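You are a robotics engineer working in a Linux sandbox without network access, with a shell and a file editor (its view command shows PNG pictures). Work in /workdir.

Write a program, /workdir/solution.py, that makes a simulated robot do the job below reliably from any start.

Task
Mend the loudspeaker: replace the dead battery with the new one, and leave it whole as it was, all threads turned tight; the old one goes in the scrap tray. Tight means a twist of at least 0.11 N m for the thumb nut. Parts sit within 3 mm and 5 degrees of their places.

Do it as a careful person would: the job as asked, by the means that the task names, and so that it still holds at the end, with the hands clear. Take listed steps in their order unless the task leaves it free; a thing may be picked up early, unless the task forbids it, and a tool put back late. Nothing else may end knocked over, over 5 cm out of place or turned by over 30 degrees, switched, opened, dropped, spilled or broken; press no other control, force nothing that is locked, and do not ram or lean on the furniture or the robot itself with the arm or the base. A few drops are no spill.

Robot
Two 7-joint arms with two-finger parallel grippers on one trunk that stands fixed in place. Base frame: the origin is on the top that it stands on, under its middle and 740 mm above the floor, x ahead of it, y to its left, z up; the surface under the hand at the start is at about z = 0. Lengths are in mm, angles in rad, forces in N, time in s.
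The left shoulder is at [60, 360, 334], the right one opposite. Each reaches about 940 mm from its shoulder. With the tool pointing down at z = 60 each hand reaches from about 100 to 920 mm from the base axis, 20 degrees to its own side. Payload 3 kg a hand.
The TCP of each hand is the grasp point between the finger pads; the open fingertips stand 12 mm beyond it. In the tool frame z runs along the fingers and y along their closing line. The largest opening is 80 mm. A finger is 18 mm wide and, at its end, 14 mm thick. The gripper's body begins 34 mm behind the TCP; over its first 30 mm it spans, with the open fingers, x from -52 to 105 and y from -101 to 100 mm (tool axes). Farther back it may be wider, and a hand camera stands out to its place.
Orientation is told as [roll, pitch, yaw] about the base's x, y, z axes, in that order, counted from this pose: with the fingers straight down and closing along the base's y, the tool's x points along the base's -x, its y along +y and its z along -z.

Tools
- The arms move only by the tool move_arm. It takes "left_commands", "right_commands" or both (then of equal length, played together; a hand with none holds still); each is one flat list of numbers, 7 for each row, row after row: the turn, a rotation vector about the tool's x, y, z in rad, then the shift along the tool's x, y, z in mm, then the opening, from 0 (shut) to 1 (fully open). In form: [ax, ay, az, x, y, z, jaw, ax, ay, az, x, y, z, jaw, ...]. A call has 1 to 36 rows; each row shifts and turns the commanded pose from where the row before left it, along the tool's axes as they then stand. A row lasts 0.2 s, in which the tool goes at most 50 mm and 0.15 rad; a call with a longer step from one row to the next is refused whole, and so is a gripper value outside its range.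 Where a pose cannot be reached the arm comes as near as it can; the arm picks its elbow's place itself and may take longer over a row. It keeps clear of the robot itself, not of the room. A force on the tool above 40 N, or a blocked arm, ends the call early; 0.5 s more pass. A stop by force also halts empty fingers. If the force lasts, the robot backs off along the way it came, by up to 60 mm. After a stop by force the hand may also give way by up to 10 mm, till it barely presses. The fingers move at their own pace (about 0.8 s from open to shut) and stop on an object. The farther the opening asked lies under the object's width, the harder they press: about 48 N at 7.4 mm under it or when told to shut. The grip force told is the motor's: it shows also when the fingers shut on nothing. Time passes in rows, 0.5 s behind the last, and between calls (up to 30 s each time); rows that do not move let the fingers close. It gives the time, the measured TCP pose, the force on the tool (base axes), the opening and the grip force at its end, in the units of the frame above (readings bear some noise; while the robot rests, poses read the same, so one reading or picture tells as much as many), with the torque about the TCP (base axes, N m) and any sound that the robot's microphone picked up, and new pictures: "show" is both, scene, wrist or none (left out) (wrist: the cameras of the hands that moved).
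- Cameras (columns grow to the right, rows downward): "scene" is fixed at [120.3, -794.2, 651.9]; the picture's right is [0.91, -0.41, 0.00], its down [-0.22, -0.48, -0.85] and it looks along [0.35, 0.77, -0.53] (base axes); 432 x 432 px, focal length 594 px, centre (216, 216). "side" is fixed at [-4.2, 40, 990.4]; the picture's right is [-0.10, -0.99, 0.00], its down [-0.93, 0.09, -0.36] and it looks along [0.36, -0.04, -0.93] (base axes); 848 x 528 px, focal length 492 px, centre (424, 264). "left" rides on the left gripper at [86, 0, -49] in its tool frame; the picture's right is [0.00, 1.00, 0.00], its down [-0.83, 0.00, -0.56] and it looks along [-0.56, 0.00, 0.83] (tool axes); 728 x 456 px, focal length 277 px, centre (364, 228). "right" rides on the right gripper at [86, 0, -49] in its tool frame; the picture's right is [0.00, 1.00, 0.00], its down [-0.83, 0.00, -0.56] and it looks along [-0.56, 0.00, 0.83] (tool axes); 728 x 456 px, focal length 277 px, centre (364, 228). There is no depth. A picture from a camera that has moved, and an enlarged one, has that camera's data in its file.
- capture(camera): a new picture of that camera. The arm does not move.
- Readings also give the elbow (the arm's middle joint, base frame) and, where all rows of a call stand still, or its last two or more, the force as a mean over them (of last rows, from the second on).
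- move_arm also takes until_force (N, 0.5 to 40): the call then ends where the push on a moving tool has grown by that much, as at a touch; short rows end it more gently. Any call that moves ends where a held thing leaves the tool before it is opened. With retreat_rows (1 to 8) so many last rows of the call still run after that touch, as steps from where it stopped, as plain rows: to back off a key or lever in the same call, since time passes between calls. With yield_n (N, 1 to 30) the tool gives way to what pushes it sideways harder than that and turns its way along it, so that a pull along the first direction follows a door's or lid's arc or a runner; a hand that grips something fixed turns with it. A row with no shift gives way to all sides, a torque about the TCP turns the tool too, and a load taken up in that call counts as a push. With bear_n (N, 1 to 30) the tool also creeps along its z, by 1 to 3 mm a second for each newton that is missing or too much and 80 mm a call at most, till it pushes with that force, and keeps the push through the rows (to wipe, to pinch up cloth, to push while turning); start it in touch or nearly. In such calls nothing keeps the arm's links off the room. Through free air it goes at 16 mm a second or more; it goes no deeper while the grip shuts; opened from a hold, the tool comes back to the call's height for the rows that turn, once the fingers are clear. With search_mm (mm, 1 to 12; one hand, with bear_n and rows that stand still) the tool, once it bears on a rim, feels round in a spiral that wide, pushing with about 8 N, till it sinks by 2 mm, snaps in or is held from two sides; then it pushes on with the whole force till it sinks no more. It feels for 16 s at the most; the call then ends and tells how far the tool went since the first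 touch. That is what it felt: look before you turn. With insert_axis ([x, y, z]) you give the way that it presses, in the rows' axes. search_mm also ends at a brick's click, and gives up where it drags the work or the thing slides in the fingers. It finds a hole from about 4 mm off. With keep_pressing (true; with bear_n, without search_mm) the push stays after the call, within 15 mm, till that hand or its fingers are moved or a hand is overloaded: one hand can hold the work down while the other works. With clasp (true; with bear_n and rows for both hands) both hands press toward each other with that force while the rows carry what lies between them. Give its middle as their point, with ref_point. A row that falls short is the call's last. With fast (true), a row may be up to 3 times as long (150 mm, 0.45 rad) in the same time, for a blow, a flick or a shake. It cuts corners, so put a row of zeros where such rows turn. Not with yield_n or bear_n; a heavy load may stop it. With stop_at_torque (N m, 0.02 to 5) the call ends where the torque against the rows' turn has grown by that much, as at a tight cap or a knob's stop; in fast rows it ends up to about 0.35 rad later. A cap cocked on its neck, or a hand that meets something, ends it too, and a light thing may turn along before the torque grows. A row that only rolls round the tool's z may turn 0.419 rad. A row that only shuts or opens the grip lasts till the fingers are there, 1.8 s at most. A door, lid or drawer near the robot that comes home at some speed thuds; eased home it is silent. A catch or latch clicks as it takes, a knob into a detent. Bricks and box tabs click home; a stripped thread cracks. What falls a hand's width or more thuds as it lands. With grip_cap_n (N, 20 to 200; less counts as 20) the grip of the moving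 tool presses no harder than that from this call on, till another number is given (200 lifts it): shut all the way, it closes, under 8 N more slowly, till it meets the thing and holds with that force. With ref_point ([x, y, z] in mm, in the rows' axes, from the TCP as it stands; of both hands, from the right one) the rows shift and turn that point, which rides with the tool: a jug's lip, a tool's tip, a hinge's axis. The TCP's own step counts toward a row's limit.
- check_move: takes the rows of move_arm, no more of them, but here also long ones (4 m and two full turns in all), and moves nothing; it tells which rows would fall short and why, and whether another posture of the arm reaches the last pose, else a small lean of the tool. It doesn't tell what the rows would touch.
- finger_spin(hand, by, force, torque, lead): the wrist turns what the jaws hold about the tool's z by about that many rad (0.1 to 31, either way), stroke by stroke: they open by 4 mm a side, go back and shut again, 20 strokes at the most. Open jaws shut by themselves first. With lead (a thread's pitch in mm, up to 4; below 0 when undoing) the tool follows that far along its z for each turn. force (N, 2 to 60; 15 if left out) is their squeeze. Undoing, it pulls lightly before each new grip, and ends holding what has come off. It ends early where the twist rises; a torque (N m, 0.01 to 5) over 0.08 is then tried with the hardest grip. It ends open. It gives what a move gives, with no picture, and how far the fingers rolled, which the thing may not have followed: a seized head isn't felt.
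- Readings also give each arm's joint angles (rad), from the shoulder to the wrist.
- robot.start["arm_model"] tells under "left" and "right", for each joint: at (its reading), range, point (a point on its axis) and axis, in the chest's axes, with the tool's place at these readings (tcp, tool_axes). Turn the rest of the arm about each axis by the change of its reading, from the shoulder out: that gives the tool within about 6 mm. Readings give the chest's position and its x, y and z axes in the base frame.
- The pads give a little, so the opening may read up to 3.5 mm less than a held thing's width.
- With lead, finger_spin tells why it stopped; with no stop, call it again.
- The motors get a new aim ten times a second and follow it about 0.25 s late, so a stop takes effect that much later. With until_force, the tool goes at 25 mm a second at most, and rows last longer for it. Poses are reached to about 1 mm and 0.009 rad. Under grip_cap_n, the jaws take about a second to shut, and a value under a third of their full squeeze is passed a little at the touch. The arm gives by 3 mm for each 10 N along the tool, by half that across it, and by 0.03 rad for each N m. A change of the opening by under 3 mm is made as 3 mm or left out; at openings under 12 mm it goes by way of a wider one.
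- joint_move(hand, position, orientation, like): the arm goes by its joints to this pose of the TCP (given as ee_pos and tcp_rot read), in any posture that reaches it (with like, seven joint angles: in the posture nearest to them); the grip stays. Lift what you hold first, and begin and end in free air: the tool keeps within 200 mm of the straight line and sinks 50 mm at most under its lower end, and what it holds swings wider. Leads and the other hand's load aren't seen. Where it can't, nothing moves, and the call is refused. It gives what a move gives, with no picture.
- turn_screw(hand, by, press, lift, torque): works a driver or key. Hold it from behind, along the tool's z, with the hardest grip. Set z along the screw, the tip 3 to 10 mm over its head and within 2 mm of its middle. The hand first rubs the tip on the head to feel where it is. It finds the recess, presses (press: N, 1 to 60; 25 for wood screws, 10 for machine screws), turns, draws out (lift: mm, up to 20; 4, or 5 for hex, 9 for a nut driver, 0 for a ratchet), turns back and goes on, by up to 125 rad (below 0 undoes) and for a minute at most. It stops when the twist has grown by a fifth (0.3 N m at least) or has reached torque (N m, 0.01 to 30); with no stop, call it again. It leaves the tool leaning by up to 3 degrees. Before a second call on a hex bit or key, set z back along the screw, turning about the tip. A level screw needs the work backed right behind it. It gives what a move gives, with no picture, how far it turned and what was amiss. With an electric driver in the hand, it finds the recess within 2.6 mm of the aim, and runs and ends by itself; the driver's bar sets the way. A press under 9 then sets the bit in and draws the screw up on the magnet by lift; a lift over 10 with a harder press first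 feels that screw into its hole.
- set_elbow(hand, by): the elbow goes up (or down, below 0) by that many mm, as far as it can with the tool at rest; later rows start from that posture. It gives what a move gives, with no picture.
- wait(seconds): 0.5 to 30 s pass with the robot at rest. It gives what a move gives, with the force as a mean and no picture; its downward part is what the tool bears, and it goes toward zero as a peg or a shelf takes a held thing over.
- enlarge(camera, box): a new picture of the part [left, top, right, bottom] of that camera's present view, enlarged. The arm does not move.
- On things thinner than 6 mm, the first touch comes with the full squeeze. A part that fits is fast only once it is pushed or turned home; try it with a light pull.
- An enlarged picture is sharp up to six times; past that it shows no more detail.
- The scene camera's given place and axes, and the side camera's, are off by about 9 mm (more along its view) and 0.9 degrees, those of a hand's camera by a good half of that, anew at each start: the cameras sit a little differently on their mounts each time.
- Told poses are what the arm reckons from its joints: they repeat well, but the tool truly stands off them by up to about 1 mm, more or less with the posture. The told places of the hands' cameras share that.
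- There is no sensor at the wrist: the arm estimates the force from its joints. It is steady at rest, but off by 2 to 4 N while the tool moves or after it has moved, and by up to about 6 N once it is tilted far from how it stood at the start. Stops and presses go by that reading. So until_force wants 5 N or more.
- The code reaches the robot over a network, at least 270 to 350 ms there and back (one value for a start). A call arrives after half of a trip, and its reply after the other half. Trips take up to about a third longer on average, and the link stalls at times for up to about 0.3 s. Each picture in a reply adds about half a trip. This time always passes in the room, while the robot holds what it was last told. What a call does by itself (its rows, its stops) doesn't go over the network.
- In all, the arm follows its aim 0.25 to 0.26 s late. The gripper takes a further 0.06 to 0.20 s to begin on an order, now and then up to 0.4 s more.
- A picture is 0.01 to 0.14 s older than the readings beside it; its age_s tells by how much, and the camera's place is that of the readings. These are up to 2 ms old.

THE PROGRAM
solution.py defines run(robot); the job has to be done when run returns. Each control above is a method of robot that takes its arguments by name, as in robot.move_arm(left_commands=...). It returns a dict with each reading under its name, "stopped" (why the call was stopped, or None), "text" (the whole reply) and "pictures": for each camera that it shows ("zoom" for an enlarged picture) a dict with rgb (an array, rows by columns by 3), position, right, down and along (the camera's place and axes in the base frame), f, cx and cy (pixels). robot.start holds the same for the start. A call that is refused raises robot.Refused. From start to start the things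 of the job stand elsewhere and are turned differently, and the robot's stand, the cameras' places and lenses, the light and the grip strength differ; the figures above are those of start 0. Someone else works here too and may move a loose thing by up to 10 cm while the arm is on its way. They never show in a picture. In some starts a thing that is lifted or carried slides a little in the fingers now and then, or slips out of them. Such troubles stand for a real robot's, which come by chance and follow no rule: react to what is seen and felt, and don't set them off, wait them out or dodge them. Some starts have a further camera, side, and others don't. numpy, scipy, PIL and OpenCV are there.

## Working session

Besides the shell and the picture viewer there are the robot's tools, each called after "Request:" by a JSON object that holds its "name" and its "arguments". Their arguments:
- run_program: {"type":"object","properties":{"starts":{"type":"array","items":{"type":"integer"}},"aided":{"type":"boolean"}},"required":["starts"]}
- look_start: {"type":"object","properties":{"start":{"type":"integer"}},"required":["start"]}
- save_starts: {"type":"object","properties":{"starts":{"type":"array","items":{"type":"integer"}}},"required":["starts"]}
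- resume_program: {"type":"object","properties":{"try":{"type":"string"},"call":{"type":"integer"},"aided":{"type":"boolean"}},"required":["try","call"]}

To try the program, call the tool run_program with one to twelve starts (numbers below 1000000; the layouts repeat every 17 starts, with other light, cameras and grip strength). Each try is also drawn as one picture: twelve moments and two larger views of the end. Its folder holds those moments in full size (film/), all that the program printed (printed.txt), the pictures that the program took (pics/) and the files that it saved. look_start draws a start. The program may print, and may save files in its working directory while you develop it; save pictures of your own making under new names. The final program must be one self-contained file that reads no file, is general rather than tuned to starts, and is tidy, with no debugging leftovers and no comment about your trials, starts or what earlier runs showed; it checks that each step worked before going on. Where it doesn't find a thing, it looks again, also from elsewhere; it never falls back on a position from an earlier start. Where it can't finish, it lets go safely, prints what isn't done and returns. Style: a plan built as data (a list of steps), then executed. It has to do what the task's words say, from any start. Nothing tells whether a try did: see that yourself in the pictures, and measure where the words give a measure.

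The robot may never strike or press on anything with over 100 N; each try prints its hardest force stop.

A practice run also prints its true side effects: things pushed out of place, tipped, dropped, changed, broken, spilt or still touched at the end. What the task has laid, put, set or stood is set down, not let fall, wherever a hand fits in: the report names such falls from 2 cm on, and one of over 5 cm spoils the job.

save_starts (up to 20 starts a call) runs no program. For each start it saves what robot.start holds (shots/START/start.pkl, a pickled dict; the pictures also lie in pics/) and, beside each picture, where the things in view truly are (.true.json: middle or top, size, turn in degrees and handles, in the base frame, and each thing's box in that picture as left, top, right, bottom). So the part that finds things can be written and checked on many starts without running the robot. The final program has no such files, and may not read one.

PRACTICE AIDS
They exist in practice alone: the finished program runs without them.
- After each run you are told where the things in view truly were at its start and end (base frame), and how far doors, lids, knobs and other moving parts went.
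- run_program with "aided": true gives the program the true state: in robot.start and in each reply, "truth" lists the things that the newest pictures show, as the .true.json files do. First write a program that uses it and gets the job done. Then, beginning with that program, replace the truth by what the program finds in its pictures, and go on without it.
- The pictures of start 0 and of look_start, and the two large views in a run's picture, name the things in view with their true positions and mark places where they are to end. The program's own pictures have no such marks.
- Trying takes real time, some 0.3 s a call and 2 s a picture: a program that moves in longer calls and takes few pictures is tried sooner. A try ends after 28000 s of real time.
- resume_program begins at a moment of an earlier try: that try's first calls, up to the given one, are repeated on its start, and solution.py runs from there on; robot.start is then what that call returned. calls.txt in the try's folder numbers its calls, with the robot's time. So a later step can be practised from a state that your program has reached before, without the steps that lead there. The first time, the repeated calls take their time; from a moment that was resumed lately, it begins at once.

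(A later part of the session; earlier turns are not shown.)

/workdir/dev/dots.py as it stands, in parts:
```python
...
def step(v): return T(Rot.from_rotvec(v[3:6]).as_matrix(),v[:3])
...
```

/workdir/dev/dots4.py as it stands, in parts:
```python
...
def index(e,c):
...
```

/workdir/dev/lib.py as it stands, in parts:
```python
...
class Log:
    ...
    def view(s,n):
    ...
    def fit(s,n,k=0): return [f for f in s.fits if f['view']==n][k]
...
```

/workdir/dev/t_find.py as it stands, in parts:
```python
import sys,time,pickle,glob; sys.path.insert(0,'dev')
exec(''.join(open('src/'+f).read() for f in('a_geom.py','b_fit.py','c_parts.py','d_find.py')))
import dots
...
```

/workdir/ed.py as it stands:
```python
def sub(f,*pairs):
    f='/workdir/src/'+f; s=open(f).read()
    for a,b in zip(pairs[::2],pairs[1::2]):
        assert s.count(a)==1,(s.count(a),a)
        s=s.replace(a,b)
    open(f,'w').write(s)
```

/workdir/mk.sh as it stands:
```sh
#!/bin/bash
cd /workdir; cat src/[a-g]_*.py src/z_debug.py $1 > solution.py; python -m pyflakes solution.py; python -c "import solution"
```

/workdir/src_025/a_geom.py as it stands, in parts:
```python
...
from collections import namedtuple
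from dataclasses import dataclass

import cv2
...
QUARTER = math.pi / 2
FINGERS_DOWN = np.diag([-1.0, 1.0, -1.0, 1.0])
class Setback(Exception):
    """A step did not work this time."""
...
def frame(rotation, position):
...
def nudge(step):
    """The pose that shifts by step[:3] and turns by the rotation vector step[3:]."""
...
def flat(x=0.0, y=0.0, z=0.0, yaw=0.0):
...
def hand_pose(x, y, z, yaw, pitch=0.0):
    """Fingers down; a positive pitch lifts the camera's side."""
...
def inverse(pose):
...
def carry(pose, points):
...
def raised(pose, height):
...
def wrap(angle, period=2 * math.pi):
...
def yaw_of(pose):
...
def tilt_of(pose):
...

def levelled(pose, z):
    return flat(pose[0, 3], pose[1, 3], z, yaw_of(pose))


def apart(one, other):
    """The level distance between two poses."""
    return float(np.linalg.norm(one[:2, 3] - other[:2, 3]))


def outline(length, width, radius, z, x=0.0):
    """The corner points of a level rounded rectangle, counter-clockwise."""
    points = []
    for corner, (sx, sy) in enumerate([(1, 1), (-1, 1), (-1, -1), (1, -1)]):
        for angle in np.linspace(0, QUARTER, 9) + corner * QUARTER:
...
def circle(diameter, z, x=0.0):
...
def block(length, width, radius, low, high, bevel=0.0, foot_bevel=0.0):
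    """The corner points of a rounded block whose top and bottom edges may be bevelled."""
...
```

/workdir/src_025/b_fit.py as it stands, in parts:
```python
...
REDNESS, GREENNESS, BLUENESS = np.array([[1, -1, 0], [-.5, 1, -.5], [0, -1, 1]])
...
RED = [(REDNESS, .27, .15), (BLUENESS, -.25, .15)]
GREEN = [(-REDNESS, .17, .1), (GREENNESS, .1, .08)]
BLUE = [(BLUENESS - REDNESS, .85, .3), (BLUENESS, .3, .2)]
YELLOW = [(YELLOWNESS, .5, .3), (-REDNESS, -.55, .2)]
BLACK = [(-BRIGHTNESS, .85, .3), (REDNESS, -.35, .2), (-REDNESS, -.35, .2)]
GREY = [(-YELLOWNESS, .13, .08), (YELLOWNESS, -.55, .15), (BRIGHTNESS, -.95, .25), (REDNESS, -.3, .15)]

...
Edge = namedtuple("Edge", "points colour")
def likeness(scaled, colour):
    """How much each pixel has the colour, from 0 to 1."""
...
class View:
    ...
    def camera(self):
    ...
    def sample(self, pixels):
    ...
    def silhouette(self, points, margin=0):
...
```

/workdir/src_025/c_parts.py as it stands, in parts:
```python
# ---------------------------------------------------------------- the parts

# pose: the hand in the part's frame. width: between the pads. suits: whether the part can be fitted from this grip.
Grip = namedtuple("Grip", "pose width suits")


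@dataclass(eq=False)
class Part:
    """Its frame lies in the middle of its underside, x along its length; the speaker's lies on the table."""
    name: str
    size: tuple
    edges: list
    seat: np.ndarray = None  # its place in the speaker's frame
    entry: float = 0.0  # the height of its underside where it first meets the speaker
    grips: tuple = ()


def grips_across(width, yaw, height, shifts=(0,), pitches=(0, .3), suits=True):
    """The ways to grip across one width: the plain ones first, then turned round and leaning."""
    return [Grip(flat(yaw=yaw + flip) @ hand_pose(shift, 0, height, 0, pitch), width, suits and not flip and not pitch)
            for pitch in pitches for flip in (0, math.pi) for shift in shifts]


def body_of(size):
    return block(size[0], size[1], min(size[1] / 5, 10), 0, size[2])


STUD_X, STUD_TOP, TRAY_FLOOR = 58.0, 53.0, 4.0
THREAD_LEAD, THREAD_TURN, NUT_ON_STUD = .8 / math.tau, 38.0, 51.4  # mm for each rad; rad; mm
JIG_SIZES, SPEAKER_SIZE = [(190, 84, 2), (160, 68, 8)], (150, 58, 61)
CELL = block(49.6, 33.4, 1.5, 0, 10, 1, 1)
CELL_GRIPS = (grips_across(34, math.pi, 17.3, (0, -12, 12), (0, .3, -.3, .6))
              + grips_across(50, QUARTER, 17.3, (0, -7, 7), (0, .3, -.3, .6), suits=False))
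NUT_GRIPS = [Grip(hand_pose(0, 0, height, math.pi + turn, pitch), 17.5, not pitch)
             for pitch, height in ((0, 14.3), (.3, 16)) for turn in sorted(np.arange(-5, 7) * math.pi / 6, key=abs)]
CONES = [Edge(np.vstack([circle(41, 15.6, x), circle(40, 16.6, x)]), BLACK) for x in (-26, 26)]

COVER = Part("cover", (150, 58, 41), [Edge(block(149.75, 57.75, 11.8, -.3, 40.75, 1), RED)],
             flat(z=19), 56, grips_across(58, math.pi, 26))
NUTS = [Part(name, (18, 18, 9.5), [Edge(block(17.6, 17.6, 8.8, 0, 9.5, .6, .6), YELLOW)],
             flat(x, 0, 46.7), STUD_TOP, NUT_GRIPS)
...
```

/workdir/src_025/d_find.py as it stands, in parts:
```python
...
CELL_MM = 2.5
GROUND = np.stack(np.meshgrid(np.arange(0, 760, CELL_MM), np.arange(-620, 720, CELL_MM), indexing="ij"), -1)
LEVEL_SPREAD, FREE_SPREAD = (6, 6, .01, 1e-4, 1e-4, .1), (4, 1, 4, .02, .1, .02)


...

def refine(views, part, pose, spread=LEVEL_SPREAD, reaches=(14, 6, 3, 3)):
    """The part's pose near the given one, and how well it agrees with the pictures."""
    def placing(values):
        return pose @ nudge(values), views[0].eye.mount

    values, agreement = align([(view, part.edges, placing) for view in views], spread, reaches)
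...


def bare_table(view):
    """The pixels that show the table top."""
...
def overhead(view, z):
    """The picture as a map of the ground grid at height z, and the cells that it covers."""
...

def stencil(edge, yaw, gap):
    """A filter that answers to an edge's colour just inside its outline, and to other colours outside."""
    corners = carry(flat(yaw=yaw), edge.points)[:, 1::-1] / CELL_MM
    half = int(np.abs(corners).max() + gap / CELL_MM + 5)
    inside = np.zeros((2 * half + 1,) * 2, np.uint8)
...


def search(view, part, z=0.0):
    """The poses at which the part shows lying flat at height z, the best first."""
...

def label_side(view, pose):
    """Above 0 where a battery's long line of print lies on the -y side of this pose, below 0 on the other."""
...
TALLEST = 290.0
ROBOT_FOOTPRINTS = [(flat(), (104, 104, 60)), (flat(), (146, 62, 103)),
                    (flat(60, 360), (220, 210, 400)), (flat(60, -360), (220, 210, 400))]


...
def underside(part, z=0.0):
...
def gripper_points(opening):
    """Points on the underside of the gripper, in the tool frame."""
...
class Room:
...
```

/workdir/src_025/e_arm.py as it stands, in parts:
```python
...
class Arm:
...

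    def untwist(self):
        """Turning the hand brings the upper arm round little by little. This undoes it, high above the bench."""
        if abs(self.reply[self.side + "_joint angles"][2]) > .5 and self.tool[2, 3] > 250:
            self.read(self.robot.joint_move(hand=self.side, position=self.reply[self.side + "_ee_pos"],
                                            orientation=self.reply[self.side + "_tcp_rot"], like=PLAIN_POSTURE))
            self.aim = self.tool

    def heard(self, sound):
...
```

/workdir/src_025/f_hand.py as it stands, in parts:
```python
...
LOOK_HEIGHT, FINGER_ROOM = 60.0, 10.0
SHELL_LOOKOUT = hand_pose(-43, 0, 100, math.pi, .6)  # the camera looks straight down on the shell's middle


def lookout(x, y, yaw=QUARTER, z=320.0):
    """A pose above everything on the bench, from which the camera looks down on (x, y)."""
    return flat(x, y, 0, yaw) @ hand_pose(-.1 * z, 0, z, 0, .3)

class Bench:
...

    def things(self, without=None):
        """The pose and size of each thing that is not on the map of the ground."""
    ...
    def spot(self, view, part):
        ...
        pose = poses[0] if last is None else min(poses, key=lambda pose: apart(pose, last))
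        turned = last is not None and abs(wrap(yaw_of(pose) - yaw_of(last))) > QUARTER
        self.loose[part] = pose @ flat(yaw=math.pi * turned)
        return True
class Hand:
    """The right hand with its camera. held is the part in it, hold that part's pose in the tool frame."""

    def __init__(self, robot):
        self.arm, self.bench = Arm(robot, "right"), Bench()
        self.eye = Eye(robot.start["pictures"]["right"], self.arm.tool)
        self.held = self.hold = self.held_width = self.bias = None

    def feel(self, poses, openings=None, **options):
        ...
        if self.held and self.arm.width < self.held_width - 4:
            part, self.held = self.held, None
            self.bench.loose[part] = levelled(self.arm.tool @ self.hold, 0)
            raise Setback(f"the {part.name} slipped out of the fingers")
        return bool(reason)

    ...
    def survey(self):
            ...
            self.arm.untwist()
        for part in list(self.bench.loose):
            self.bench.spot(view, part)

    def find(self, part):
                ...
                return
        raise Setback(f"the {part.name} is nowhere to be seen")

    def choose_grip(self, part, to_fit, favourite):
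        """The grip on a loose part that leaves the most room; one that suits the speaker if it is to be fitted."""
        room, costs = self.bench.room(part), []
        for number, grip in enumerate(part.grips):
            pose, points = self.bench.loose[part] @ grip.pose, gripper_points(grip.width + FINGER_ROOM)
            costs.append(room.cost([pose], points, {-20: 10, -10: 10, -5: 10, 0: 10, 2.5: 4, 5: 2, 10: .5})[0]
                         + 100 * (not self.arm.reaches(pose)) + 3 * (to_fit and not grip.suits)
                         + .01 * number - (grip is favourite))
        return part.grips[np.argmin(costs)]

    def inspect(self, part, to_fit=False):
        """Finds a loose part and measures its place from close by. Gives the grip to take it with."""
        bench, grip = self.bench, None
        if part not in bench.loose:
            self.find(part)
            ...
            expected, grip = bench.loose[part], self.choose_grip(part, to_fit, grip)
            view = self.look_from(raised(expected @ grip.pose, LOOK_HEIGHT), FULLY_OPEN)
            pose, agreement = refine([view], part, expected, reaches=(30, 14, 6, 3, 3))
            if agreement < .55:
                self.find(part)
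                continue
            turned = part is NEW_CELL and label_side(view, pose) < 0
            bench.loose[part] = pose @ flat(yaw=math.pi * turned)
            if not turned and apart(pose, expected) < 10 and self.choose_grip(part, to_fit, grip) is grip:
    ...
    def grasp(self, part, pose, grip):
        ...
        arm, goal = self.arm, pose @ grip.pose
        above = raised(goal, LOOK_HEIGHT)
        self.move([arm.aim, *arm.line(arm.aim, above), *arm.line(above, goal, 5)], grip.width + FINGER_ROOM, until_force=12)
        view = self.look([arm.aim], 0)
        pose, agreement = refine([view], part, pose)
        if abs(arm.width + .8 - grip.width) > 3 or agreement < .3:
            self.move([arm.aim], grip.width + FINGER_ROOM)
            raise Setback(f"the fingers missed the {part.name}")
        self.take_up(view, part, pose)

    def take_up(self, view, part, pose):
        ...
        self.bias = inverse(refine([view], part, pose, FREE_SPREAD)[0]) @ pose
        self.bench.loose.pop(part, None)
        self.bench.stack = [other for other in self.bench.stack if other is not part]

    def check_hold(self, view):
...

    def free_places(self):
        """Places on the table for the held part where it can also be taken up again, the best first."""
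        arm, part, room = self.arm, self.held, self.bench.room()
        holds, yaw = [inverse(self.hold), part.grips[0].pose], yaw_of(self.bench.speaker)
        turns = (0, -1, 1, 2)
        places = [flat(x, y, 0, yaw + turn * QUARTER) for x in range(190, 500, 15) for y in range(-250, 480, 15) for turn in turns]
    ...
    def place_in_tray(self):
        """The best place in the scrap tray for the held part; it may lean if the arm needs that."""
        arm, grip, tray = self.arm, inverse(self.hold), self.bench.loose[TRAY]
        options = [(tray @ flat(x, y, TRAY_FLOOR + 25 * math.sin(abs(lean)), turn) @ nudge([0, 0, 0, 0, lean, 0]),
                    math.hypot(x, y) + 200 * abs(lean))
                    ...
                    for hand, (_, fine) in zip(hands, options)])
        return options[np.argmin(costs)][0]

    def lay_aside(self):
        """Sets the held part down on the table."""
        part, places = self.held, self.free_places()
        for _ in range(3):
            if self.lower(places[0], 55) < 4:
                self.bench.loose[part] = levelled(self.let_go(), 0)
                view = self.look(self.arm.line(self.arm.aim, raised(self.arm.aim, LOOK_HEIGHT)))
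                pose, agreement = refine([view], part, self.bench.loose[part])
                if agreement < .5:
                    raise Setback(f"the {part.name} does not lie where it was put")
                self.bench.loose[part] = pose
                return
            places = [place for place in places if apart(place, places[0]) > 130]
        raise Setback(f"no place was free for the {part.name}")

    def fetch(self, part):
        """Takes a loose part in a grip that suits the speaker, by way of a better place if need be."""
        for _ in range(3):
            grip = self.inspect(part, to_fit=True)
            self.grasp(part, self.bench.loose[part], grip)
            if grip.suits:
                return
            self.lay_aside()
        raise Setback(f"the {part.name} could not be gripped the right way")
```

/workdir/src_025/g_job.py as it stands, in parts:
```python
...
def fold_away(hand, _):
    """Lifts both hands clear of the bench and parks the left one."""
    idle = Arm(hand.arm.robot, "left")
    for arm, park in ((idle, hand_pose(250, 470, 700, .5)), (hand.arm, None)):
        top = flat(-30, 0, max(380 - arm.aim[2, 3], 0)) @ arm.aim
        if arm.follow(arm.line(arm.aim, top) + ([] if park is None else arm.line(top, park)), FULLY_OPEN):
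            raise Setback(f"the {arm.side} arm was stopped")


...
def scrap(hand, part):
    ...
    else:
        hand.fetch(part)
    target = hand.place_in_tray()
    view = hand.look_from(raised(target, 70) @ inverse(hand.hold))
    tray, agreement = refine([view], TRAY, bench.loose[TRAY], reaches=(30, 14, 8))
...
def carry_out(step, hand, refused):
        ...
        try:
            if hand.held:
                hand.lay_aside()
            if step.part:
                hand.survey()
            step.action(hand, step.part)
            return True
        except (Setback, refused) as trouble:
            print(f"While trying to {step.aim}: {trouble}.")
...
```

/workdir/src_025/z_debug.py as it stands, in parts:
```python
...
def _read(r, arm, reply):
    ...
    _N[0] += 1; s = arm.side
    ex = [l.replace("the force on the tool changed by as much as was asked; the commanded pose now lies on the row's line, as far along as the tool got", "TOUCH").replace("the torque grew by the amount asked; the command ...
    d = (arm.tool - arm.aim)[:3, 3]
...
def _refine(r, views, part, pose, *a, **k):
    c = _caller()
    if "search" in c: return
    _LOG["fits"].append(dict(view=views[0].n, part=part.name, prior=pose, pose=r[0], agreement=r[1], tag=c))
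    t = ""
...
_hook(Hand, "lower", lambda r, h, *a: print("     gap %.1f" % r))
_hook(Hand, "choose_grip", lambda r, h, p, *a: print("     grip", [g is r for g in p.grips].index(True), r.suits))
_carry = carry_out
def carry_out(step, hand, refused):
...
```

```bash
cd /workdir && python - <<'E'
from ed import sub
sub('a_geom.py','''def levelled(pose, z):
    return flat(pose[0, 3], pose[1, 3], z, yaw_of(pose))
''','''def levelled(pose, z):
    return flat(pose[0, 3], pose[1, 3], z, math.atan2(pose[1, 0], pose[0, 0]))


def rolled(quarters):
    """So many quarter turns about the x axis."""
    return nudge([0, 0, 0, quarters * QUARTER, 0, 0])


def side_of(pose):
    """By how many quarter turns a part is rolled over."""
    return round(math.atan2(pose[2, 1], pose[2, 2]) / QUARTER) % 4
''')
sub('b_fit.py','''GREY = [''','''NOT_BLUE = [(REDNESS - BLUENESS, -.7, .25)]
GREY = [''')
open('src/c_parts.py','w').write('''# ---------------------------------------------------------------- the parts

# pose: the hand in the part's frame. width: between the pads. side: the side that the part has to lie on.
# suits: whether the part can be fitted from this grip or, from another side, handed over to be turned.
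Grip = namedtuple("Grip", "pose width side suits")


class Part:
    """Its frame lies in the middle of its underside, x along its length; the speaker's lies on the table.

    seat is its place in the speaker's frame, entry the height of its underside where it first meets the speaker."""

    def __init__(self, name, size, edges, seat=None, entry=0.0, grips=()):
        self.name, self.size, self.edges, self.seat, self.entry = name, size, edges, seat, entry
        low, high = edges[0].points[:, 2].min(), edges[0].points[:, 2].max()
        self.middle, self.section = flat(z=(low + high) / 2), (size[1], high - low)
        shifts = [0, *np.outer([size[0] / 4, size[0] / 2 - 10], [-1, 1]).ravel()] if size[0] > size[1] else [0]
        self.grips = [*grips, *[self.spare_grip(side, shift, pitch, flip) for side in range(4)
                                for pitch in (0, -.3, .3, .6) for flip in (0, math.pi) for shift in shifts]]

    def rest(self, side):
        """Its pose when it lies on the table on that side."""
        return raised(rolled(side), -carry(rolled(side), body_of(self.size))[:, 2].min())

    def spare_grip(self, side, shift, pitch=0.0, flip=0.0):
        """A grip across the part as it lies on that side."""
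        width, height = self.section[::-1] if side % 2 else self.section
        above = height / 2 - np.clip(height - 1.5, 4.5, 20) + 12 * math.cos(pitch) + 9 * math.sin(abs(pitch))
        pose = self.middle @ rolled(-side) @ flat(yaw=flip) @ hand_pose(shift, 0, above, 0, pitch)
        return Grip(pose, width, side, side > 0 and pitch <= 0 and self.size[0] / 2 - shift > 36)


def grips_across(width, yaw, height, shifts=(0,), pitches=(0, .3), suits=True):
    """The ways to grip an upright part across one width: the plain ones first, then turned round and leaning."""
    return [Grip(flat(yaw=yaw + flip) @ hand_pose(shift, 0, height, 0, pitch), width, 0, suits and not flip + pitch)
            for pitch in pitches for flip in (0, math.pi) for shift in shifts]


def body_of(size):
    return block(size[0], size[1], min(size[1] / 5, 10), 0, size[2])


STUD_X, STUD_TOP, TRAY_FLOOR = 58.0, 53.0, 4.0
THREAD_LEAD, THREAD_TURN, NUT_ON_STUD = .8 / math.tau, 38.0, 51.4  # mm for each rad; rad; mm
JIG_SIZES, SPEAKER_SIZE = [(190, 84, 2), (160, 68, 8)], (150, 58, 61)
CELL = block(49.6, 33.4, 1.5, 0, 10, 1, 1)
CELL_GRIPS = (grips_across(34, math.pi, 17.3, (0, -12, 12), (0, .3, -.3, .6))
              + grips_across(50, QUARTER, 17.3, (0, -7, 7), (0, .3, -.3, .6), suits=False))
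NUT_GRIPS = [Grip(hand_pose(0, 0, height, math.pi + turn, pitch), 17.5, 0, not pitch)
             for pitch, height in ((0, 14.3), (.3, 16)) for turn in sorted(np.arange(-5, 7) * math.pi / 6, key=abs)]
CONES = [Edge(np.vstack([circle(41, 15.6, x), circle(40, 16.6, x)]), BLACK) for x in (-26, 26)]

COVER = Part("cover", (150, 58, 41), [Edge(block(149.75, 57.75, 11.8, -.3, 40.75, 1), RED)],
             flat(z=19), 56, grips_across(58, math.pi, 26))
NUTS = [Part(name, (18, 18, 9.5), [Edge(block(17.6, 17.6, 8.8, 0, 9.5, .6, .6), YELLOW)],
             flat(x, 0, 46.7), STUD_TOP, NUT_GRIPS)
        for name, x in (("right nut", STUD_X), ("left nut", -STUD_X))]
PLATE = Part("driver plate", (136, 46, 16), [Edge(block(136, 46, 8.1, 11, 15.7, .4), GREY)] + CONES,
             flat(z=30.8), STUD_TOP - 11, grips_across(46, math.pi, 21))
BOARD = Part("board", (132, 44, 9), [Edge(block(132, 44, 4, 0, 1.6), GREEN)],
             flat(z=29), STUD_TOP, grips_across(12, QUARTER, 15))
DEAD_CELL = Part("dead battery", (50, 34, 10), [Edge(CELL, GREY), Edge(block(50, 34, 1.5, 8.7, 10, 1), GREY)],
                 flat(z=18), 23, CELL_GRIPS)
NEW_CELL = Part("new battery", (50, 34, 10), [Edge(CELL, BLUE)], flat(z=18), 23, CELL_GRIPS)
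SHELL = Part("shell", (150, 58, 20), [Edge(np.vstack([block(150, 58, 12, 4, 16), outline(146, 54, 10, 19)]), NOT_BLUE)],
             flat(z=3))
TRAY = Part("scrap tray", (120, 100, 24), [Edge(block(117, 97, 8, 0, 24), YELLOW)])


''')
sub('a_geom.py','from dataclasses import dataclass\n','')
sub('d_find.py','''LEVEL_SPREAD, FREE_SPREAD = (6, 6, .01, 1e-4, 1e-4, .1), (4, 1, 4, .02, .1, .02)
''','''
# How far a pose may be off (three shifts, three turns): lying level, lying anyhow, and between the fingers.
LEVEL_SPREAD, LOOSE_SPREAD = (6, 6, .01, 1e-4, 1e-4, .1), (15, 15, 15, .4, .4, .3)
HELD_SPREAD = (4, 1, 4, .02, .1, .02)
NEAR, FAR = (14, 6, 3, 3), (30, 14, 6, 3, 3)  # how far from the model an edge is looked for, round by round (px)
''','''def refine(views, part, pose, spread=LEVEL_SPREAD, reaches=(14, 6, 3, 3)):
    """The part's pose near the given one, and how well it agrees with the pictures."""
    def placing(values):
        return pose @ nudge(values), views[0].eye.mount
''','''def refine(views, part, pose, spread=LEVEL_SPREAD, reaches=NEAR, axes=None):
    """The part's pose near the given one, and how well it agrees with the pictures."""
    axes = flat(*(pose @ part.middle)[:3, 3]) if axes is None else axes

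    def placing(values):
        return axes @ nudge(values) @ inverse(axes) @ pose, views[0].eye.mount
''','''def stencil(edge, yaw, gap):
    """A filter that answers to an edge's colour just inside its outline, and to other colours outside."""
    corners = carry(flat(yaw=yaw), edge.points)[:, 1::-1] / CELL_MM
''','''def stencil(points, gap):
    """A filter that answers to a colour just inside the points' outline, and to other colours outside."""
    corners = points[:, 1::-1] / CELL_MM
''')
s=open('src/d_find.py').read()
a=s.index('def search('); b=s.index('def label_side')
s=s[:a]+'''def candidates(view, part, rest):
    """Rough poses, with their scores, at which the part's colours show if it lies as in rest; the best first."""
    middle = (rest @ part.middle)[2, 3]
    pixels, covered = overhead(view, middle)
    patch, gap = view.sample(pixels), .15 * part.section[1] + 2
    colours = [(likeness(patch, edge.colour) * covered).astype(np.float32) for edge in part.edges]
    yaws = np.arange(0, math.pi, math.pi / 18) if part.size[0] > part.size[1] or side_of(rest) % 2 else [0.0]
    poses = [flat(yaw=yaw) @ rest for yaw in yaws]
    scores = np.array([np.mean([cv2.filter2D(colour, -1, stencil(carry(pose, edge.points), gap))
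                                for edge, colour in zip(part.edges, colours)], 0) for pose in poses])
    best = scores.max(0)
    peaks = np.argwhere((best == ndimage.maximum_filter(best, int(part.size[1] / CELL_MM))) & (best > .3))
    return [(flat(*GROUND[row, column]) @ poses[scores[:, row, column].argmax()], best[row, column])
            for row, column in sorted(peaks, key=lambda peak: -best[tuple(peak)])[:8]]


def search(view, part, z=0.0):
    """The poses at which the part shows lying flat at height z with bare table round it, the best first."""
    table, found = ndimage.binary_fill_holes(bare_table(view)), []
    for rough, score in candidates(view, part, flat(z=z)):
        pose, agreement = refine([view], part, rough, reaches=(10, 6, 5))
        body = carry(pose, body_of(part.size))
        surround = view.silhouette(body, 8) & ~view.silhouette(body, 4)
        if agreement > .5 and surround.any() and table[surround].mean() > .3:
            found.append((agreement * score, pose))
    return [pose for _, pose in sorted(found, key=lambda entry: -entry[0])]


def triangulate(views, part, plausible):
    """The pose of a part that may lie anyhow and on anything, and how well it agrees with the pictures."""
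    rests = [raised(part.rest(side), z) for side in (0, 1) for z in (0, 25, 50)]
    roughs = [pose for rest in rests for pose, _ in candidates(views[0], part, rest) if plausible(pose)]
    fits = [refine(views, part, rough, LOOSE_SPREAD, (30, 20, 14, 6, 4)) for rough in roughs]
    return max([fit for fit in fits if plausible(fit[0])], key=lambda fit: fit[1], default=(None, 0.0))


'''+s[b:]
s=s.replace('''ROBOT_FOOTPRINTS = [(flat(), (104, 104, 60)), (flat(), (146, 62, 103)),
                    (flat(60, 360), (220, 210, 400)), (flat(60, -360), (220, 210, 400))]''','''ROBOT_FOOTPRINTS = [(flat(), (104, 104, 60)), (flat(), (146, 62, 103)),
                    *[(flat(20, y), (240, 200, 70)) for y in (-360, 360)],
                    *[(flat(60, y), (160, 160, 400)) for y in (-360, 360)]]''')
open('src/d_find.py','w').write(s)
E
grep -n "FREE_SPREAD\|(30, 14" src/*.py dev/lib.py
```

```text
src/d_find.py:9:NEAR, FAR = (14, 6, 3, 3), (30, 14, 6, 3, 3)  # how far from the model an edge is looked for, round by round (px)
src/f_hand.py:128:            pose, agreement = refine([view], part, expected, reaches=(30, 14, 6, 3, 3))
src/f_hand.py:165:        self.bias = inverse(refine([view], part, pose, FREE_SPREAD)[0]) @ pose
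src/f_hand.py:172:        pose, agreement = refine([view], self.held, expected, FREE_SPREAD, (30, 14, 6, 3, 3))
src/g_job.py:138:    tray, agreement = refine([view], TRAY, bench.loose[TRAY], reaches=(30, 14, 8))
src/g_job.py:146:    (tray, tray_agreement), (left, agreement) = refine([view], TRAY, tray, reaches=(30, 14, 8)), refine([view], part, bench.loose[part])
```

```bash
cd /workdir && python - <<'E'
from ed import sub
sub('c_parts.py','suits and not flip + pitch','suits and not (flip or pitch)')
sub('d_find.py','.15 * part.section[1] + 2','.3 * part.middle[2, 3] + 2')
sub('e_arm.py','''    def untwist(self):
        """Turning the hand brings the upper arm round little by little. This undoes it, high above the bench."""
        if abs(self.reply[self.side + "_joint angles"][2]) > .5 and self.tool[2, 3] > 250:
            self.read(self.robot.joint_move(hand=self.side, position=self.reply[self.side + "_ee_pos"],
                                            orientation=self.reply[self.side + "_tcp_rot"], like=PLAIN_POSTURE))
            self.aim = self.tool
''','''    def go(self, poses, openings=None, **options):
        """Moves through the poses where nothing should be in the way."""
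        reason = self.follow(poses, openings, **options)
        if reason:
            raise Setback(f"the {self.side} arm was stopped: {reason}")

    def swing(self, goal, posture):
        """Goes to a pose by the joints, in the posture nearest to the given one."""
        angles = Rotation.from_matrix((goal @ FINGERS_DOWN)[:3, :3]).as_euler("xyz")
        self.read(self.robot.joint_move(hand=self.side, position=goal[:3, 3].tolist(), orientation=angles.tolist(),
                                        like=posture))
        self.aim = self.tool

    def untwist(self):
        """Turning the hand brings the upper arm round little by little. This undoes it, high above the bench."""
        if abs(self.reply[self.side + "_joint angles"][2]) > .5 and self.tool[2, 3] > 250:
            self.swing(self.tool, PLAIN_POSTURE)
''')
s=open('src/f_hand.py').read()
s=s.replace('FREE_SPREAD)[0]) @ pose','HELD_SPREAD, axes=view.tool)[0]) @ pose').replace('FREE_SPREAD, (30, 14, 6, 3, 3))','HELD_SPREAD, FAR, view.tool)').replace('reaches=(30, 14, 6, 3, 3)','reaches=FAR')
open('src/f_hand.py','w').write(s)
sub('f_hand.py','''the shell's middle

''','''the shell's middle
PARKED, PARKED_POSTURE = hand_pose(200, 480, 780, .5), [.6, -.5, 0, 1.6, 0, 2, .3]  # the left hand, out of the way
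LEVEL_HAND = frame([[0, 1, 0], [0, 0, -1], [-1, 0, 0]], (320, -60, 300))  # the left hand, pointing to the right
LEVEL_POSTURE = [.7, -.5, 0, 2.6, 2.1, 1, -1]

''','''    """The right hand with its camera. held is the part in it, hold that part's pose in the tool frame."""
''','''    """The right hand with its camera, and the left one as its helper.

    held is the part in the right hand, hold that part's pose in the tool frame.
    astray is a part that may lie anyhow, with the pose in which it was last."""
''','''        self.arm, self.bench = Arm(robot, "right"), Bench()
''','''        self.arm, self.helper, self.bench = Arm(robot, "right"), Arm(robot, "left"), Bench()
''','''self.held_width = self.bias = None
''','''self.held_width = self.bias = self.astray = None
        self.barred = set()

    def lose(self, part, pose, why):
        """Forgets a part's place. Gives the setback to raise."""
        self.bench.forget(part)
        self.held, self.astray = None, (part, pose)
        return Setback(f"the {part.name} {why}")
''','''            part, self.held = self.held, None
            self.bench.loose[part] = levelled(self.arm.tool @ self.hold, 0)
            raise Setback(f"the {part.name} slipped out of the fingers")
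''','''            raise self.lose(self.held, self.arm.tool @ self.hold, "slipped out of the fingers")
''','''    def things(self, without=None):''','''    def forget(self, part):
        self.loose.pop(part, None)
        self.stack = [other for other in self.stack if other is not part]

    def things(self, without=None):''','''        turned = last is not None and abs(wrap(yaw_of(pose) - yaw_of(last))) > QUARTER
''','''        turned = last is not None and pose[:3, 0] @ last[:3, 0] < 0
''','''        for part in list(self.bench.loose):
            self.bench.spot(view, part)
''','''        for part, pose in list(self.bench.loose.items()):
            if np.allclose(pose, levelled(pose, 0), atol=.1):
                self.bench.spot(view, part)
''','''        raise Setback(f"the {part.name} is nowhere to be seen")

''','''        if part is TRAY:
            raise Setback(f"the {part.name} is nowhere to be seen")
        self.locate(part, flat(x, y))

    def look_round(self, part):
        """Three pictures of a loose part, from close by and from different sides."""
        arm, centre = self.arm, (self.bench.loose[part] @ part.middle)[:3, 3]
        options = [flat(*centre, yaw) @ nudge([0, 0, 0, 0, pitch, 0]) @ hand_pose(0, 0, height, 0)
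                   for height in (90, 170) for pitch in (0, .5) for yaw in np.arange(12) * math.pi / 6]
        costs = (self.bench.room().cost(options, gripper_points(FULLY_OPEN), {0: 1000, 12: 300})
                 + [2000 * (not arm.reaches(pose, 10)) + math.dist(pose[:3, 3], centre) / 2 + 30 * (1 + pose[2, 2])
                    + 10 * abs(arm.yaw(pose) - QUARTER) for pose in options])
        views = []
        for _ in range(3):
            views.append(self.look_from(options[np.argmin(costs)], FULLY_OPEN))
            costs += [max(130 - apart(pose @ self.eye.mount, views[-1].camera), 0) for pose in options]
        return views

    def locate(self, part, last):
        """Measures the pose of a part that may lie anyhow: from high above first, then from close by."""
        bench = self.bench
        bench.forget(part)
        self.astray = (part, last)
        twins = [bench.place_of(nut) for nut in NUTS if part in NUTS and bench.place_of(nut) is not None]

        def near(place, radius):
            return lambda pose: (apart(pose, place) < radius and all(apart(pose, twin) > 14 for twin in twins)
                                 and -4 < (pose @ part.middle)[2, 3] < 90)

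        x, y = np.clip(last[:2, 3], (300, -100), (450, 250))
        views = [self.look_from(lookout(x + dx, y + dy), FULLY_OPEN) for dx, dy in ((0, 0), (0, 90), (50, -90))]
        for radius in (150, 500):
            rough, agreement = triangulate(views, part, near(last, radius))
            if agreement > .4:
                bench.loose[part] = rough
                close = self.look_round(part)
                pose, agreement = triangulate(close, part, near(rough, 40))
                if agreement > .5:
                    bench.loose[part], self.astray = right_way_up(close, part, pose), None
                    return
                bench.forget(part)
        raise Setback(f"the {part.name} is nowhere to be seen")

''','''    def choose_grip(self, part, to_fit, favourite):
        """The grip on a loose part that leaves the most room; one that suits the speaker if it is to be fitted."""
        room, costs = self.bench.room(part), []
        for number, grip in enumerate(part.grips):
            pose, points = self.bench.loose[part] @ grip.pose, gripper_points(grip.width + FINGER_ROOM)
            costs.append(room.cost([pose], points, {-20: 10, -10: 10, -5: 10, 0: 10, 2.5: 4, 5: 2, 10: .5})[0]
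                         + 100 * (not self.arm.reaches(pose)) + 3 * (to_fit and not grip.suits)
                         + .01 * number - (grip is favourite))
        return part.grips[np.argmin(costs)]
''','''    def choose_grip(self, part, to_fit, favourite):
        """The grip on a loose part that leaves the most room; one that suits the speaker if it is to be fitted."""
        room, place, costs = self.bench.room(part), self.bench.loose[part], []
        grips = [grip for grip in part.grips if grip.side == side_of(place)]
        for number, grip in enumerate(grips):
            pose, points = place @ grip.pose, gripper_points(grip.width + FINGER_ROOM)
            in_part = np.abs(carry(grip.pose, points) - [0, 0, part.size[2] / 2]) < np.array(part.size) / 2 + 2
            possible = (self.arm.reaches(pose) and carry(pose, points)[:, 2].min() > 0
                        and not in_part.all(axis=1).any())
            costs.append(room.cost([pose], points, {-20: 10, -10: 10, -5: 10, 0: 10, 2.5: 4, 5: 2, 10: .5})[0]
                         + 100 * (not possible) + 15 * ((part, id(grip)) in self.barred)
                         + 3 * (to_fit and not grip.suits) + 5 * (1 + pose[2, 2]) + .01 * number - (grip is favourite))
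        return grips[np.argmin(costs)]
''','''            view = self.look_from(raised(expected @ grip.pose, LOOK_HEIGHT), FULLY_OPEN)
''','''            try:
                view = self.look_from(raised(expected @ grip.pose, LOOK_HEIGHT), FULLY_OPEN)
            except Setback:
                self.barred.add((part, id(grip)))
                raise
''','''            turned = part is NEW_CELL and label_side(view, pose) < 0
''','''            turned = part is NEW_CELL and side_of(pose) == 0 and label_side(view, pose) < 0
''','''        above = raised(goal, LOOK_HEIGHT)
        self.move([arm.aim, *arm.line(arm.aim, above), *arm.line(above, goal, 5)], grip.width + FINGER_ROOM, until_force=12)
''','''        above, near = raised(goal, LOOK_HEIGHT), goal @ flat(z=-25)
        path = [arm.aim, *arm.line(arm.aim, above), *arm.line(above, near, 5), *arm.line(near, goal, 5)]
        if self.feel(path, grip.width + FINGER_ROOM, until_force=12):
            if math.dist(arm.tool[:3, 3], goal[:3, 3]) > 3:
                self.barred.add((part, id(grip)))
                raise Setback(f"the fingers met something on their way to the {part.name}")
            self.move([raised(arm.tool, .5)])
''','''        pose, agreement = refine([view], part, pose)
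        if abs(arm.width + .8 - grip.width) > 3 or agreement < .3:
            self.move([arm.aim], grip.width + FINGER_ROOM)
            raise Setback(f"the fingers missed the {part.name}")
        self.take_up(view, part, pose)
''','''        if abs(arm.width + .8 - grip.width) > 3:
            self.move([arm.aim], grip.width + FINGER_ROOM)
            raise Setback(f"the fingers missed the {part.name}")
        seen, agreement = refine([view], part, pose)
        self.take_up(view, part, seen if agreement > .3 else pose)
''','''        self.bench.loose.pop(part, None)
        self.bench.stack = [other for other in self.bench.stack if other is not part]
''','''        self.bench.forget(part)
''','''        arm, part, room = self.arm, self.held, self.bench.room()
        holds, yaw = [inverse(self.hold), part.grips[0].pose], yaw_of(self.bench.speaker)
''','''        arm, part, room = self.arm, self.held, self.bench.room()
        holds, yaw = [self.resting() @ inverse(self.hold), part.grips[0].pose], yaw_of(self.bench.speaker)
''','''    def free_places(self):''','''    def resting(self):
        """The pose in which the held part comes to lie when the fingers point down."""
        return self.held.rest(side_of(FINGERS_DOWN @ self.hold))

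    def free_places(self):''','''        arm, grip, tray = self.arm, inverse(self.hold), self.bench.loose[TRAY]
''','''        arm, grip, tray = self.arm, self.resting() @ inverse(self.hold), self.bench.loose[TRAY]
''','''        return options[np.argmin(costs)][0]
''','''        return options[np.argmin(costs)][0] @ self.resting()
''')
s=open('src/f_hand.py').read()
a=s.index('    def lay_aside(')
s=s[:a]+'''    def lay_aside(self):
        """Sets the held part down on the table."""
        part, places = self.held, self.free_places()
        for _ in range(3):
            target = places[0] @ self.resting()
            if self.lower(target, 55) < 5:
                self.let_go()
                self.bench.loose[part] = target
                view = self.look(self.arm.line(self.arm.aim, raised(self.arm.aim, LOOK_HEIGHT)))
                self.bench.loose[part], agreement = refine([view], part, target, reaches=FAR)
                if agreement < .5:
                    raise self.lose(part, target, "does not lie where it was put")
                return
            places = [place for place in places if apart(place, places[0]) > 130]
        raise Setback(f"no place was free for the {part.name}")

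    def turn_over(self):
        """Hands the held part to the left hand, which rolls it upright, and takes it back."""
        arm, helper, part = self.arm, self.helper, self.held
        side, end = side_of(FINGERS_DOWN @ self.hold), -np.sign(self.hold[0, 0])
        angle = wrap(-end * side * QUARTER - .5) + .5
        level = LEVEL_HAND @ flat(yaw=math.pi * (angle < 0))
        jaws = flat(*level[:3, 3], end * QUARTER)
        inset = inverse(part.middle @ flat(end * (part.size[0] / 2 - 8)))
        lying, upright = jaws @ rolled(side) @ inset, jaws @ inset
        grip = part.spare_grip(0, -part.size[0] / 4, -.3, math.pi * (end < 0))
        self.check_hold(self.look_from(flat(y=-60) @ lying @ inverse(self.hold)))
        helper.swing(raised(level, 200), LEVEL_POSTURE)
        try:
            helper.go(helper.line(helper.aim, level), FULLY_OPEN)
            self.move(arm.line(arm.aim, lying @ inverse(self.hold), 5), until_force=12)
            helper.go([level], 0)
            if abs(helper.width - arm.width) > 4:
                raise Setback(f"the left hand missed the {part.name}")
            self.let_go()
            self.astray = (part, upright)
            self.look_from(raised(upright @ grip.pose, LOOK_HEIGHT), FULLY_OPEN)
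            helper.go(helper.roll(level, angle))
            self.grasp(part, refine([self.look()], part, upright, (4, 4, .01, .02, .02, .05))[0], grip)
            self.astray = None
        finally:
            back = flat(y=40) @ helper.aim
            helper.go([helper.aim, *helper.line(helper.aim, back, 20), *helper.line(back, raised(back, 200))], FULLY_OPEN)
            helper.swing(PARKED, PARKED_POSTURE)

    def recover(self):
        """Finds the part that has gone astray and, unless it is scrap, brings it to lie upright on the table."""
        part, bench = self.astray[0], self.bench
        self.locate(*self.astray)
        pose = bench.loose[part]
        clear = bench.room(part, on_ground=False).fits([levelled(pose, 0)], underside(part), 0)[0]
        if clear and tilt_of(pose) < .1 and pose[2, 3] < 3:
            bench.loose[part] = levelled(pose, 0)
        elif part is not DEAD_CELL:
            self.set_right(part)

    def set_right(self, part):
        """Takes a loose part as it lies and sets it down upright, by way of a better place if need be."""
        for _ in range(3):
            grip = self.inspect(part, to_fit=side_of(self.bench.loose[part]) > 0)
            self.grasp(part, self.bench.loose[part], grip)
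            if grip.side and grip.suits:
                self.turn_over()
            self.lay_aside()
            if side_of(self.bench.loose[part]) == 0:
                return
        raise Setback(f"the {part.name} could not be set upright")

    def fetch(self, part):
        """Takes a loose part in a grip that suits the speaker, by way of a better place if need be."""
        for _ in range(3):
            grip = self.inspect(part, to_fit=True)
            if tilt_of(self.bench.loose[part]) > .01:
                self.set_right(part)
                continue
            self.grasp(part, self.bench.loose[part], grip)
            if grip.suits:
                return
            self.lay_aside()
        raise Setback(f"the {part.name} could not be gripped the right way")


'''
open('src/f_hand.py','w').write(s)
sub('g_job.py','''    idle = Arm(hand.arm.robot, "left")
    for arm, park in ((idle, hand_pose(250, 470, 700, .5)), (hand.arm, None)):
        top = flat(-30, 0, max(380 - arm.aim[2, 3], 0)) @ arm.aim
        if arm.follow(arm.line(arm.aim, top) + ([] if park is None else arm.line(top, park)), FULLY_OPEN):
            raise Setback(f"the {arm.side} arm was stopped")
''','''    for arm in (hand.helper, hand.arm):
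        top = flat(-30, 0, max(380 - arm.aim[2, 3], 0)) @ arm.aim
        arm.go(arm.line(arm.aim, top) + (arm.line(top, PARKED) if arm is hand.helper else []), FULLY_OPEN)
''','''    else:
        hand.fetch(part)
    target = hand.place_in_tray()''','''    else:
        grip = hand.inspect(part)
        hand.grasp(part, bench.loose[part], grip)
    target = hand.place_in_tray()''','''            if hand.held:
                hand.lay_aside()
            if step.part:
                hand.survey()
''','''            if hand.held:
                hand.lay_aside()
            if step.part:
                hand.survey()
            if hand.astray:
                hand.recover()
''')
sub('z_debug.py','''    if "search" in c: return
''','''    if "search" in c or "triangulate" in c: return
''','''_carry = carry_out''','''def _truth(view, part):
    return [(o["centre"], o["yaw"], o.get("tilt"), o["foot_top_z"]) for o in _LOG["views"][view.n]["truth"] or [] if "centre" in o and o["name"].split()[-1] == part.name.split()[-1] and (part.name[:4] not in ("dead", "new ") or o["name"] == part.name)]
_hook(None, "triangulate", lambda r, v, p, *a: print("     tri v%d %s %s a%.2f TRUE %s" % (v[0].n, p.name, None if r[0] is None else _p(r[0] @ p.middle), r[1], _truth(v[0], p))))
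_carry = carry_out''','''[g is r for g in p.grips].index(True), r.suits''','''[g is r for g in p.grips].index(True), r.side, r.suits''')
E
cat > dev/x2.py <<'E'
def right_way_up(views, part, pose):
    t = min(_truth(views[0], part), key=lambda t: math.dist(t[0][:2], pose[:2, 3]))
    flip = (t[2] or 0) > 120
    print("     cheat", t, flip)
    return pose @ part.middle @ rolled(2) @ inverse(part.middle) if flip else pose
def _run(robot):
    hand = Hand(robot); _LOG["hand"] = hand; arm = hand.arm; bench = hand.bench
    def flip(part, side=2):
        print("== flip", part.name)
        grip = hand.inspect(part)
        grip = part.spare_grip(0, -part.size[0] / 4) if part is not BOARD else grip
        hand.look_from(raised(bench.loose[part] @ grip.pose, LOOK_HEIGHT))
        hand.grasp(part, bench.loose[part], grip)
        sym = part.middle @ rolled(side) @ inverse(part.middle)
        hand.hold = hand.hold @ sym
        edges = part.edges; part.edges = edges[:1] if side == 2 else [Edge(carry(inverse(sym), edges[0].points), edges[0].colour)]
        hand.bias = np.eye(4)
        hand.turn_over()
        hand.hold = hand.hold @ inverse(sym); hand.bias = np.eye(4)
        try: hand.lay_aside()
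        except Setback as e: print("While", e)
        part.edges = edges
        hand.astray = hand.astray or (part, bench.loose[part])
        print("== recover", part.name)
        for _ in range(2):
            try:
                hand.recover(); break
            except Setback as e: print("While", e)
    fold_away(hand, None); map_bench(hand, None)
    flip(NEW_CELL)
    remove(hand, COVER); flip(COVER)
E
./mk.sh dev/x2.py
```

```text
python3.13: No module named pyflakes
```

Request:
{"name": "run_program", "arguments": {"starts": [41], "aided": true}}

```text
start 41: the program ran to its end; ended at 69 s after 14 calls; force stops 0; side effects: sp cover is still touched; picture: runs/026_start41/film.png
truly, at the start (base frame, mm): new battery middle [355.0, 6.0, 5.0], turned 64.0 degrees; grille cover middle [268.0, 80.0, 40.0], turned -90.0 degrees; scrap tray top [324.0, -130.0, 4.0], turned -107.0 degrees; leaflet middle [514.0, 119.0, 133.0], turned -93.0 degrees; speaker back shell middle [268.0, 80.0, 28.0], turned -90.0 degrees; power bank sleeve middle [418.0, -375.0, 41.0], turned -90.0 degrees; scrap tray middle [324.0, -130.0, 12.0], turned 73.0 degrees
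truly, at the end (base frame, mm): new battery middle [355.0, 6.0, 5.0], turned 64.0 degrees; grille cover middle [268.0, 80.0, 40.0], turned -90.0 degrees; scrap tray top [324.0, -130.0, 4.0], turned -107.0 degrees; speaker back shell middle [268.0, 80.0, 28.0], turned -90.0 degrees; scrap tray middle [324.0, -130.0, 12.0], turned 73.0 degrees; leaflet middle [514.0, 119.0, 133.0], turned -93.0 degrees; round cell middle [208.0, -330.0, 36.0], turned -90.0 degrees; power bank sleeve middle [418.0, -375.0, 41.0], turned -90.0 degrees; upper cell spacer middle [353.0, -440.0, 12.0], turned -90.0 degrees; lower cell spacer middle [288.0, -440.0, 7.0], turned -90.0 degrees
CRASH Traceback (most recent call last): cpu 2
```

```bash
cd /workdir && sed -i 's/python -m pyflakes solution.py; //' mk.sh; tail -22 runs/026_start41/out.txt | cut -c1-200; head -3 runs/026_start41/out.txt
```

```text
     fit v8 new battery (355.5 5.8 -0.0 | 64.7 t0.0) -> (357.4 4.5 -0.0 | 64.7 t0.0) a0.61 TRUE [355.0, 6.0] 64.0 0 z0.0
     grip 43 0 False
     grip 43 0 False
#12 t58 _run>flip>inspect>look_from>look (364.3 1.9 77.1 | 154.5 t34.4) d[0.6, 0.4, -0.2] F[-0.4, -1.3, 1.1] Tz0.03 w80.1 q0.1 head pan, tilt: [-0.337, 0.927]
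     fit v9 new battery (357.4 4.5 -0.0 | 64.7 t0.0) -> (355.3 6.3 -0.0 | 63.4 t0.0) a0.66 TRUE [355.0, 6.0] 64.0 0 z0.0
     grip 43 0 False
#13 t64 _run>flip>look_from>look (349.8 -4.8 73.2 | 63.2 t0.1) d[0.1, 0.1, -0.3] F[0.0, 0.4, 0.1] Tz-0.03 w80.1 q0.1 head pan, tilt: [-0.337, 0.927]
#14 t69 _run>flip>grasp (350.2 -4.3 25.6 | 63.2 t0.3) d[0.5, 0.6, 12.1] F[0.4, -0.4, 2.1] Tz0.03 w44.1 q0.0 head pan, tilt: [-0.337, 0.927] stopped in row 15: TOUCH
CRASH Traceback (most recent call last):
  File "solution.py", line 1350, in run
    _run(robot)
    ~~~~^^^^^^^
  File "solution.py", line 1387, in _run
    flip(NEW_CELL)
    ~~~~^^^^^^^^^^
  File "solution.py", line 1370, in flip
    hand.grasp(part, bench.loose[part], grip)
    ~~~~~~~~~~^^^^^^^^^^^^^^^^^^^^^^^^^^^^^^^
  File "solution.py", line 860, in grasp
    raise Setback(f"the fingers met something on their way to the {part.name}")
<run_path>.Setback: the fingers met something on their way to the new battery

#1 t4 _run>fold_away>go (198.6 479.5 779.4 | 28.6 t0.7) d[-1.4, -0.5, -0.6] F[-1.4, -1.3, -0.8] Tz0.10 w80.1 q-0.2 head pan, tilt: [-0.337, 0.927]
#2 t5 _run>fold_away>go (598.2 -153.7 379.9 | 0.0 t0.1) d[-1.0, -0.3, -0.1] F[-0.3, 0.7, 1.2] Tz-0.18 w80.1 q0.1 head pan, tilt: [-0.337, 0.927]
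#3 t9 _run>map_bench>find_speaker>look_from>look (299.5 -57.7 380.2 | 90.1 t17.2) d[-0.5, 0.3, 0.2] F[0.4, -0.5, 0.7] Tz-0.22 w80.1 q0.3 head pan, tilt: [-0.337, 0.927]
```

```bash
cd /workdir && python - <<'E'
from ed import sub
sub('z_debug.py','"chest", "stops so"','"chest", "head ", "stops so"')
s=open('dev/x2.py').read().replace("    flip(NEW_CELL)\n","    hand.fetch(NEW_CELL); hand.lay_aside(); flip(NEW_CELL)\n"); open('dev/x2.py','w').write(s)
E
./mk.sh dev/x2.py
```

```text
(no output)
```

Request:
{"name": "run_program", "arguments": {"starts": [41], "aided": true}}

```text
start 41: the program ran to its end; ended at 46 s after 11 calls; force stops 0; side effects: sp cover is still touched; picture: runs/027_start41/film.png
truly, at the start (base frame, mm): new battery middle [355.0, 6.0, 5.0], turned 64.0 degrees; grille cover middle [268.0, 80.0, 40.0], turned -90.0 degrees; scrap tray top [324.0, -130.0, 4.0], turned -107.0 degrees; leaflet middle [514.0, 119.0, 133.0], turned -93.0 degrees; speaker back shell middle [268.0, 80.0, 28.0], turned -90.0 degrees; power bank sleeve middle [418.0, -375.0, 41.0], turned -90.0 degrees; scrap tray middle [324.0, -130.0, 12.0], turned 73.0 degrees
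truly, at the end (base frame, mm): new battery middle [355.0, 6.0, 5.0], turned 64.0 degrees; grille cover middle [268.0, 80.0, 40.0], turned -90.0 degrees; scrap tray top [324.0, -130.0, 4.0], turned -107.0 degrees; speaker back shell middle [268.0, 80.0, 28.0], turned -90.0 degrees; scrap tray middle [324.0, -130.0, 12.0], turned 73.0 degrees; leaflet middle [514.0, 119.0, 133.0], turned -93.0 degrees; round cell middle [208.0, -330.0, 36.0], turned -90.0 degrees; power bank sleeve middle [418.0, -375.0, 41.0], turned -90.0 degrees
CRASH Traceback (most recent call last): cpu 2
```

```bash
cd /workdir && sed -n '/== flip new/,$p' runs/027_start41/out.txt | cut -c1-220 | sed 's/_run>//; s/look_from>look/LF/' | head -90
```

```text
(no output)
```

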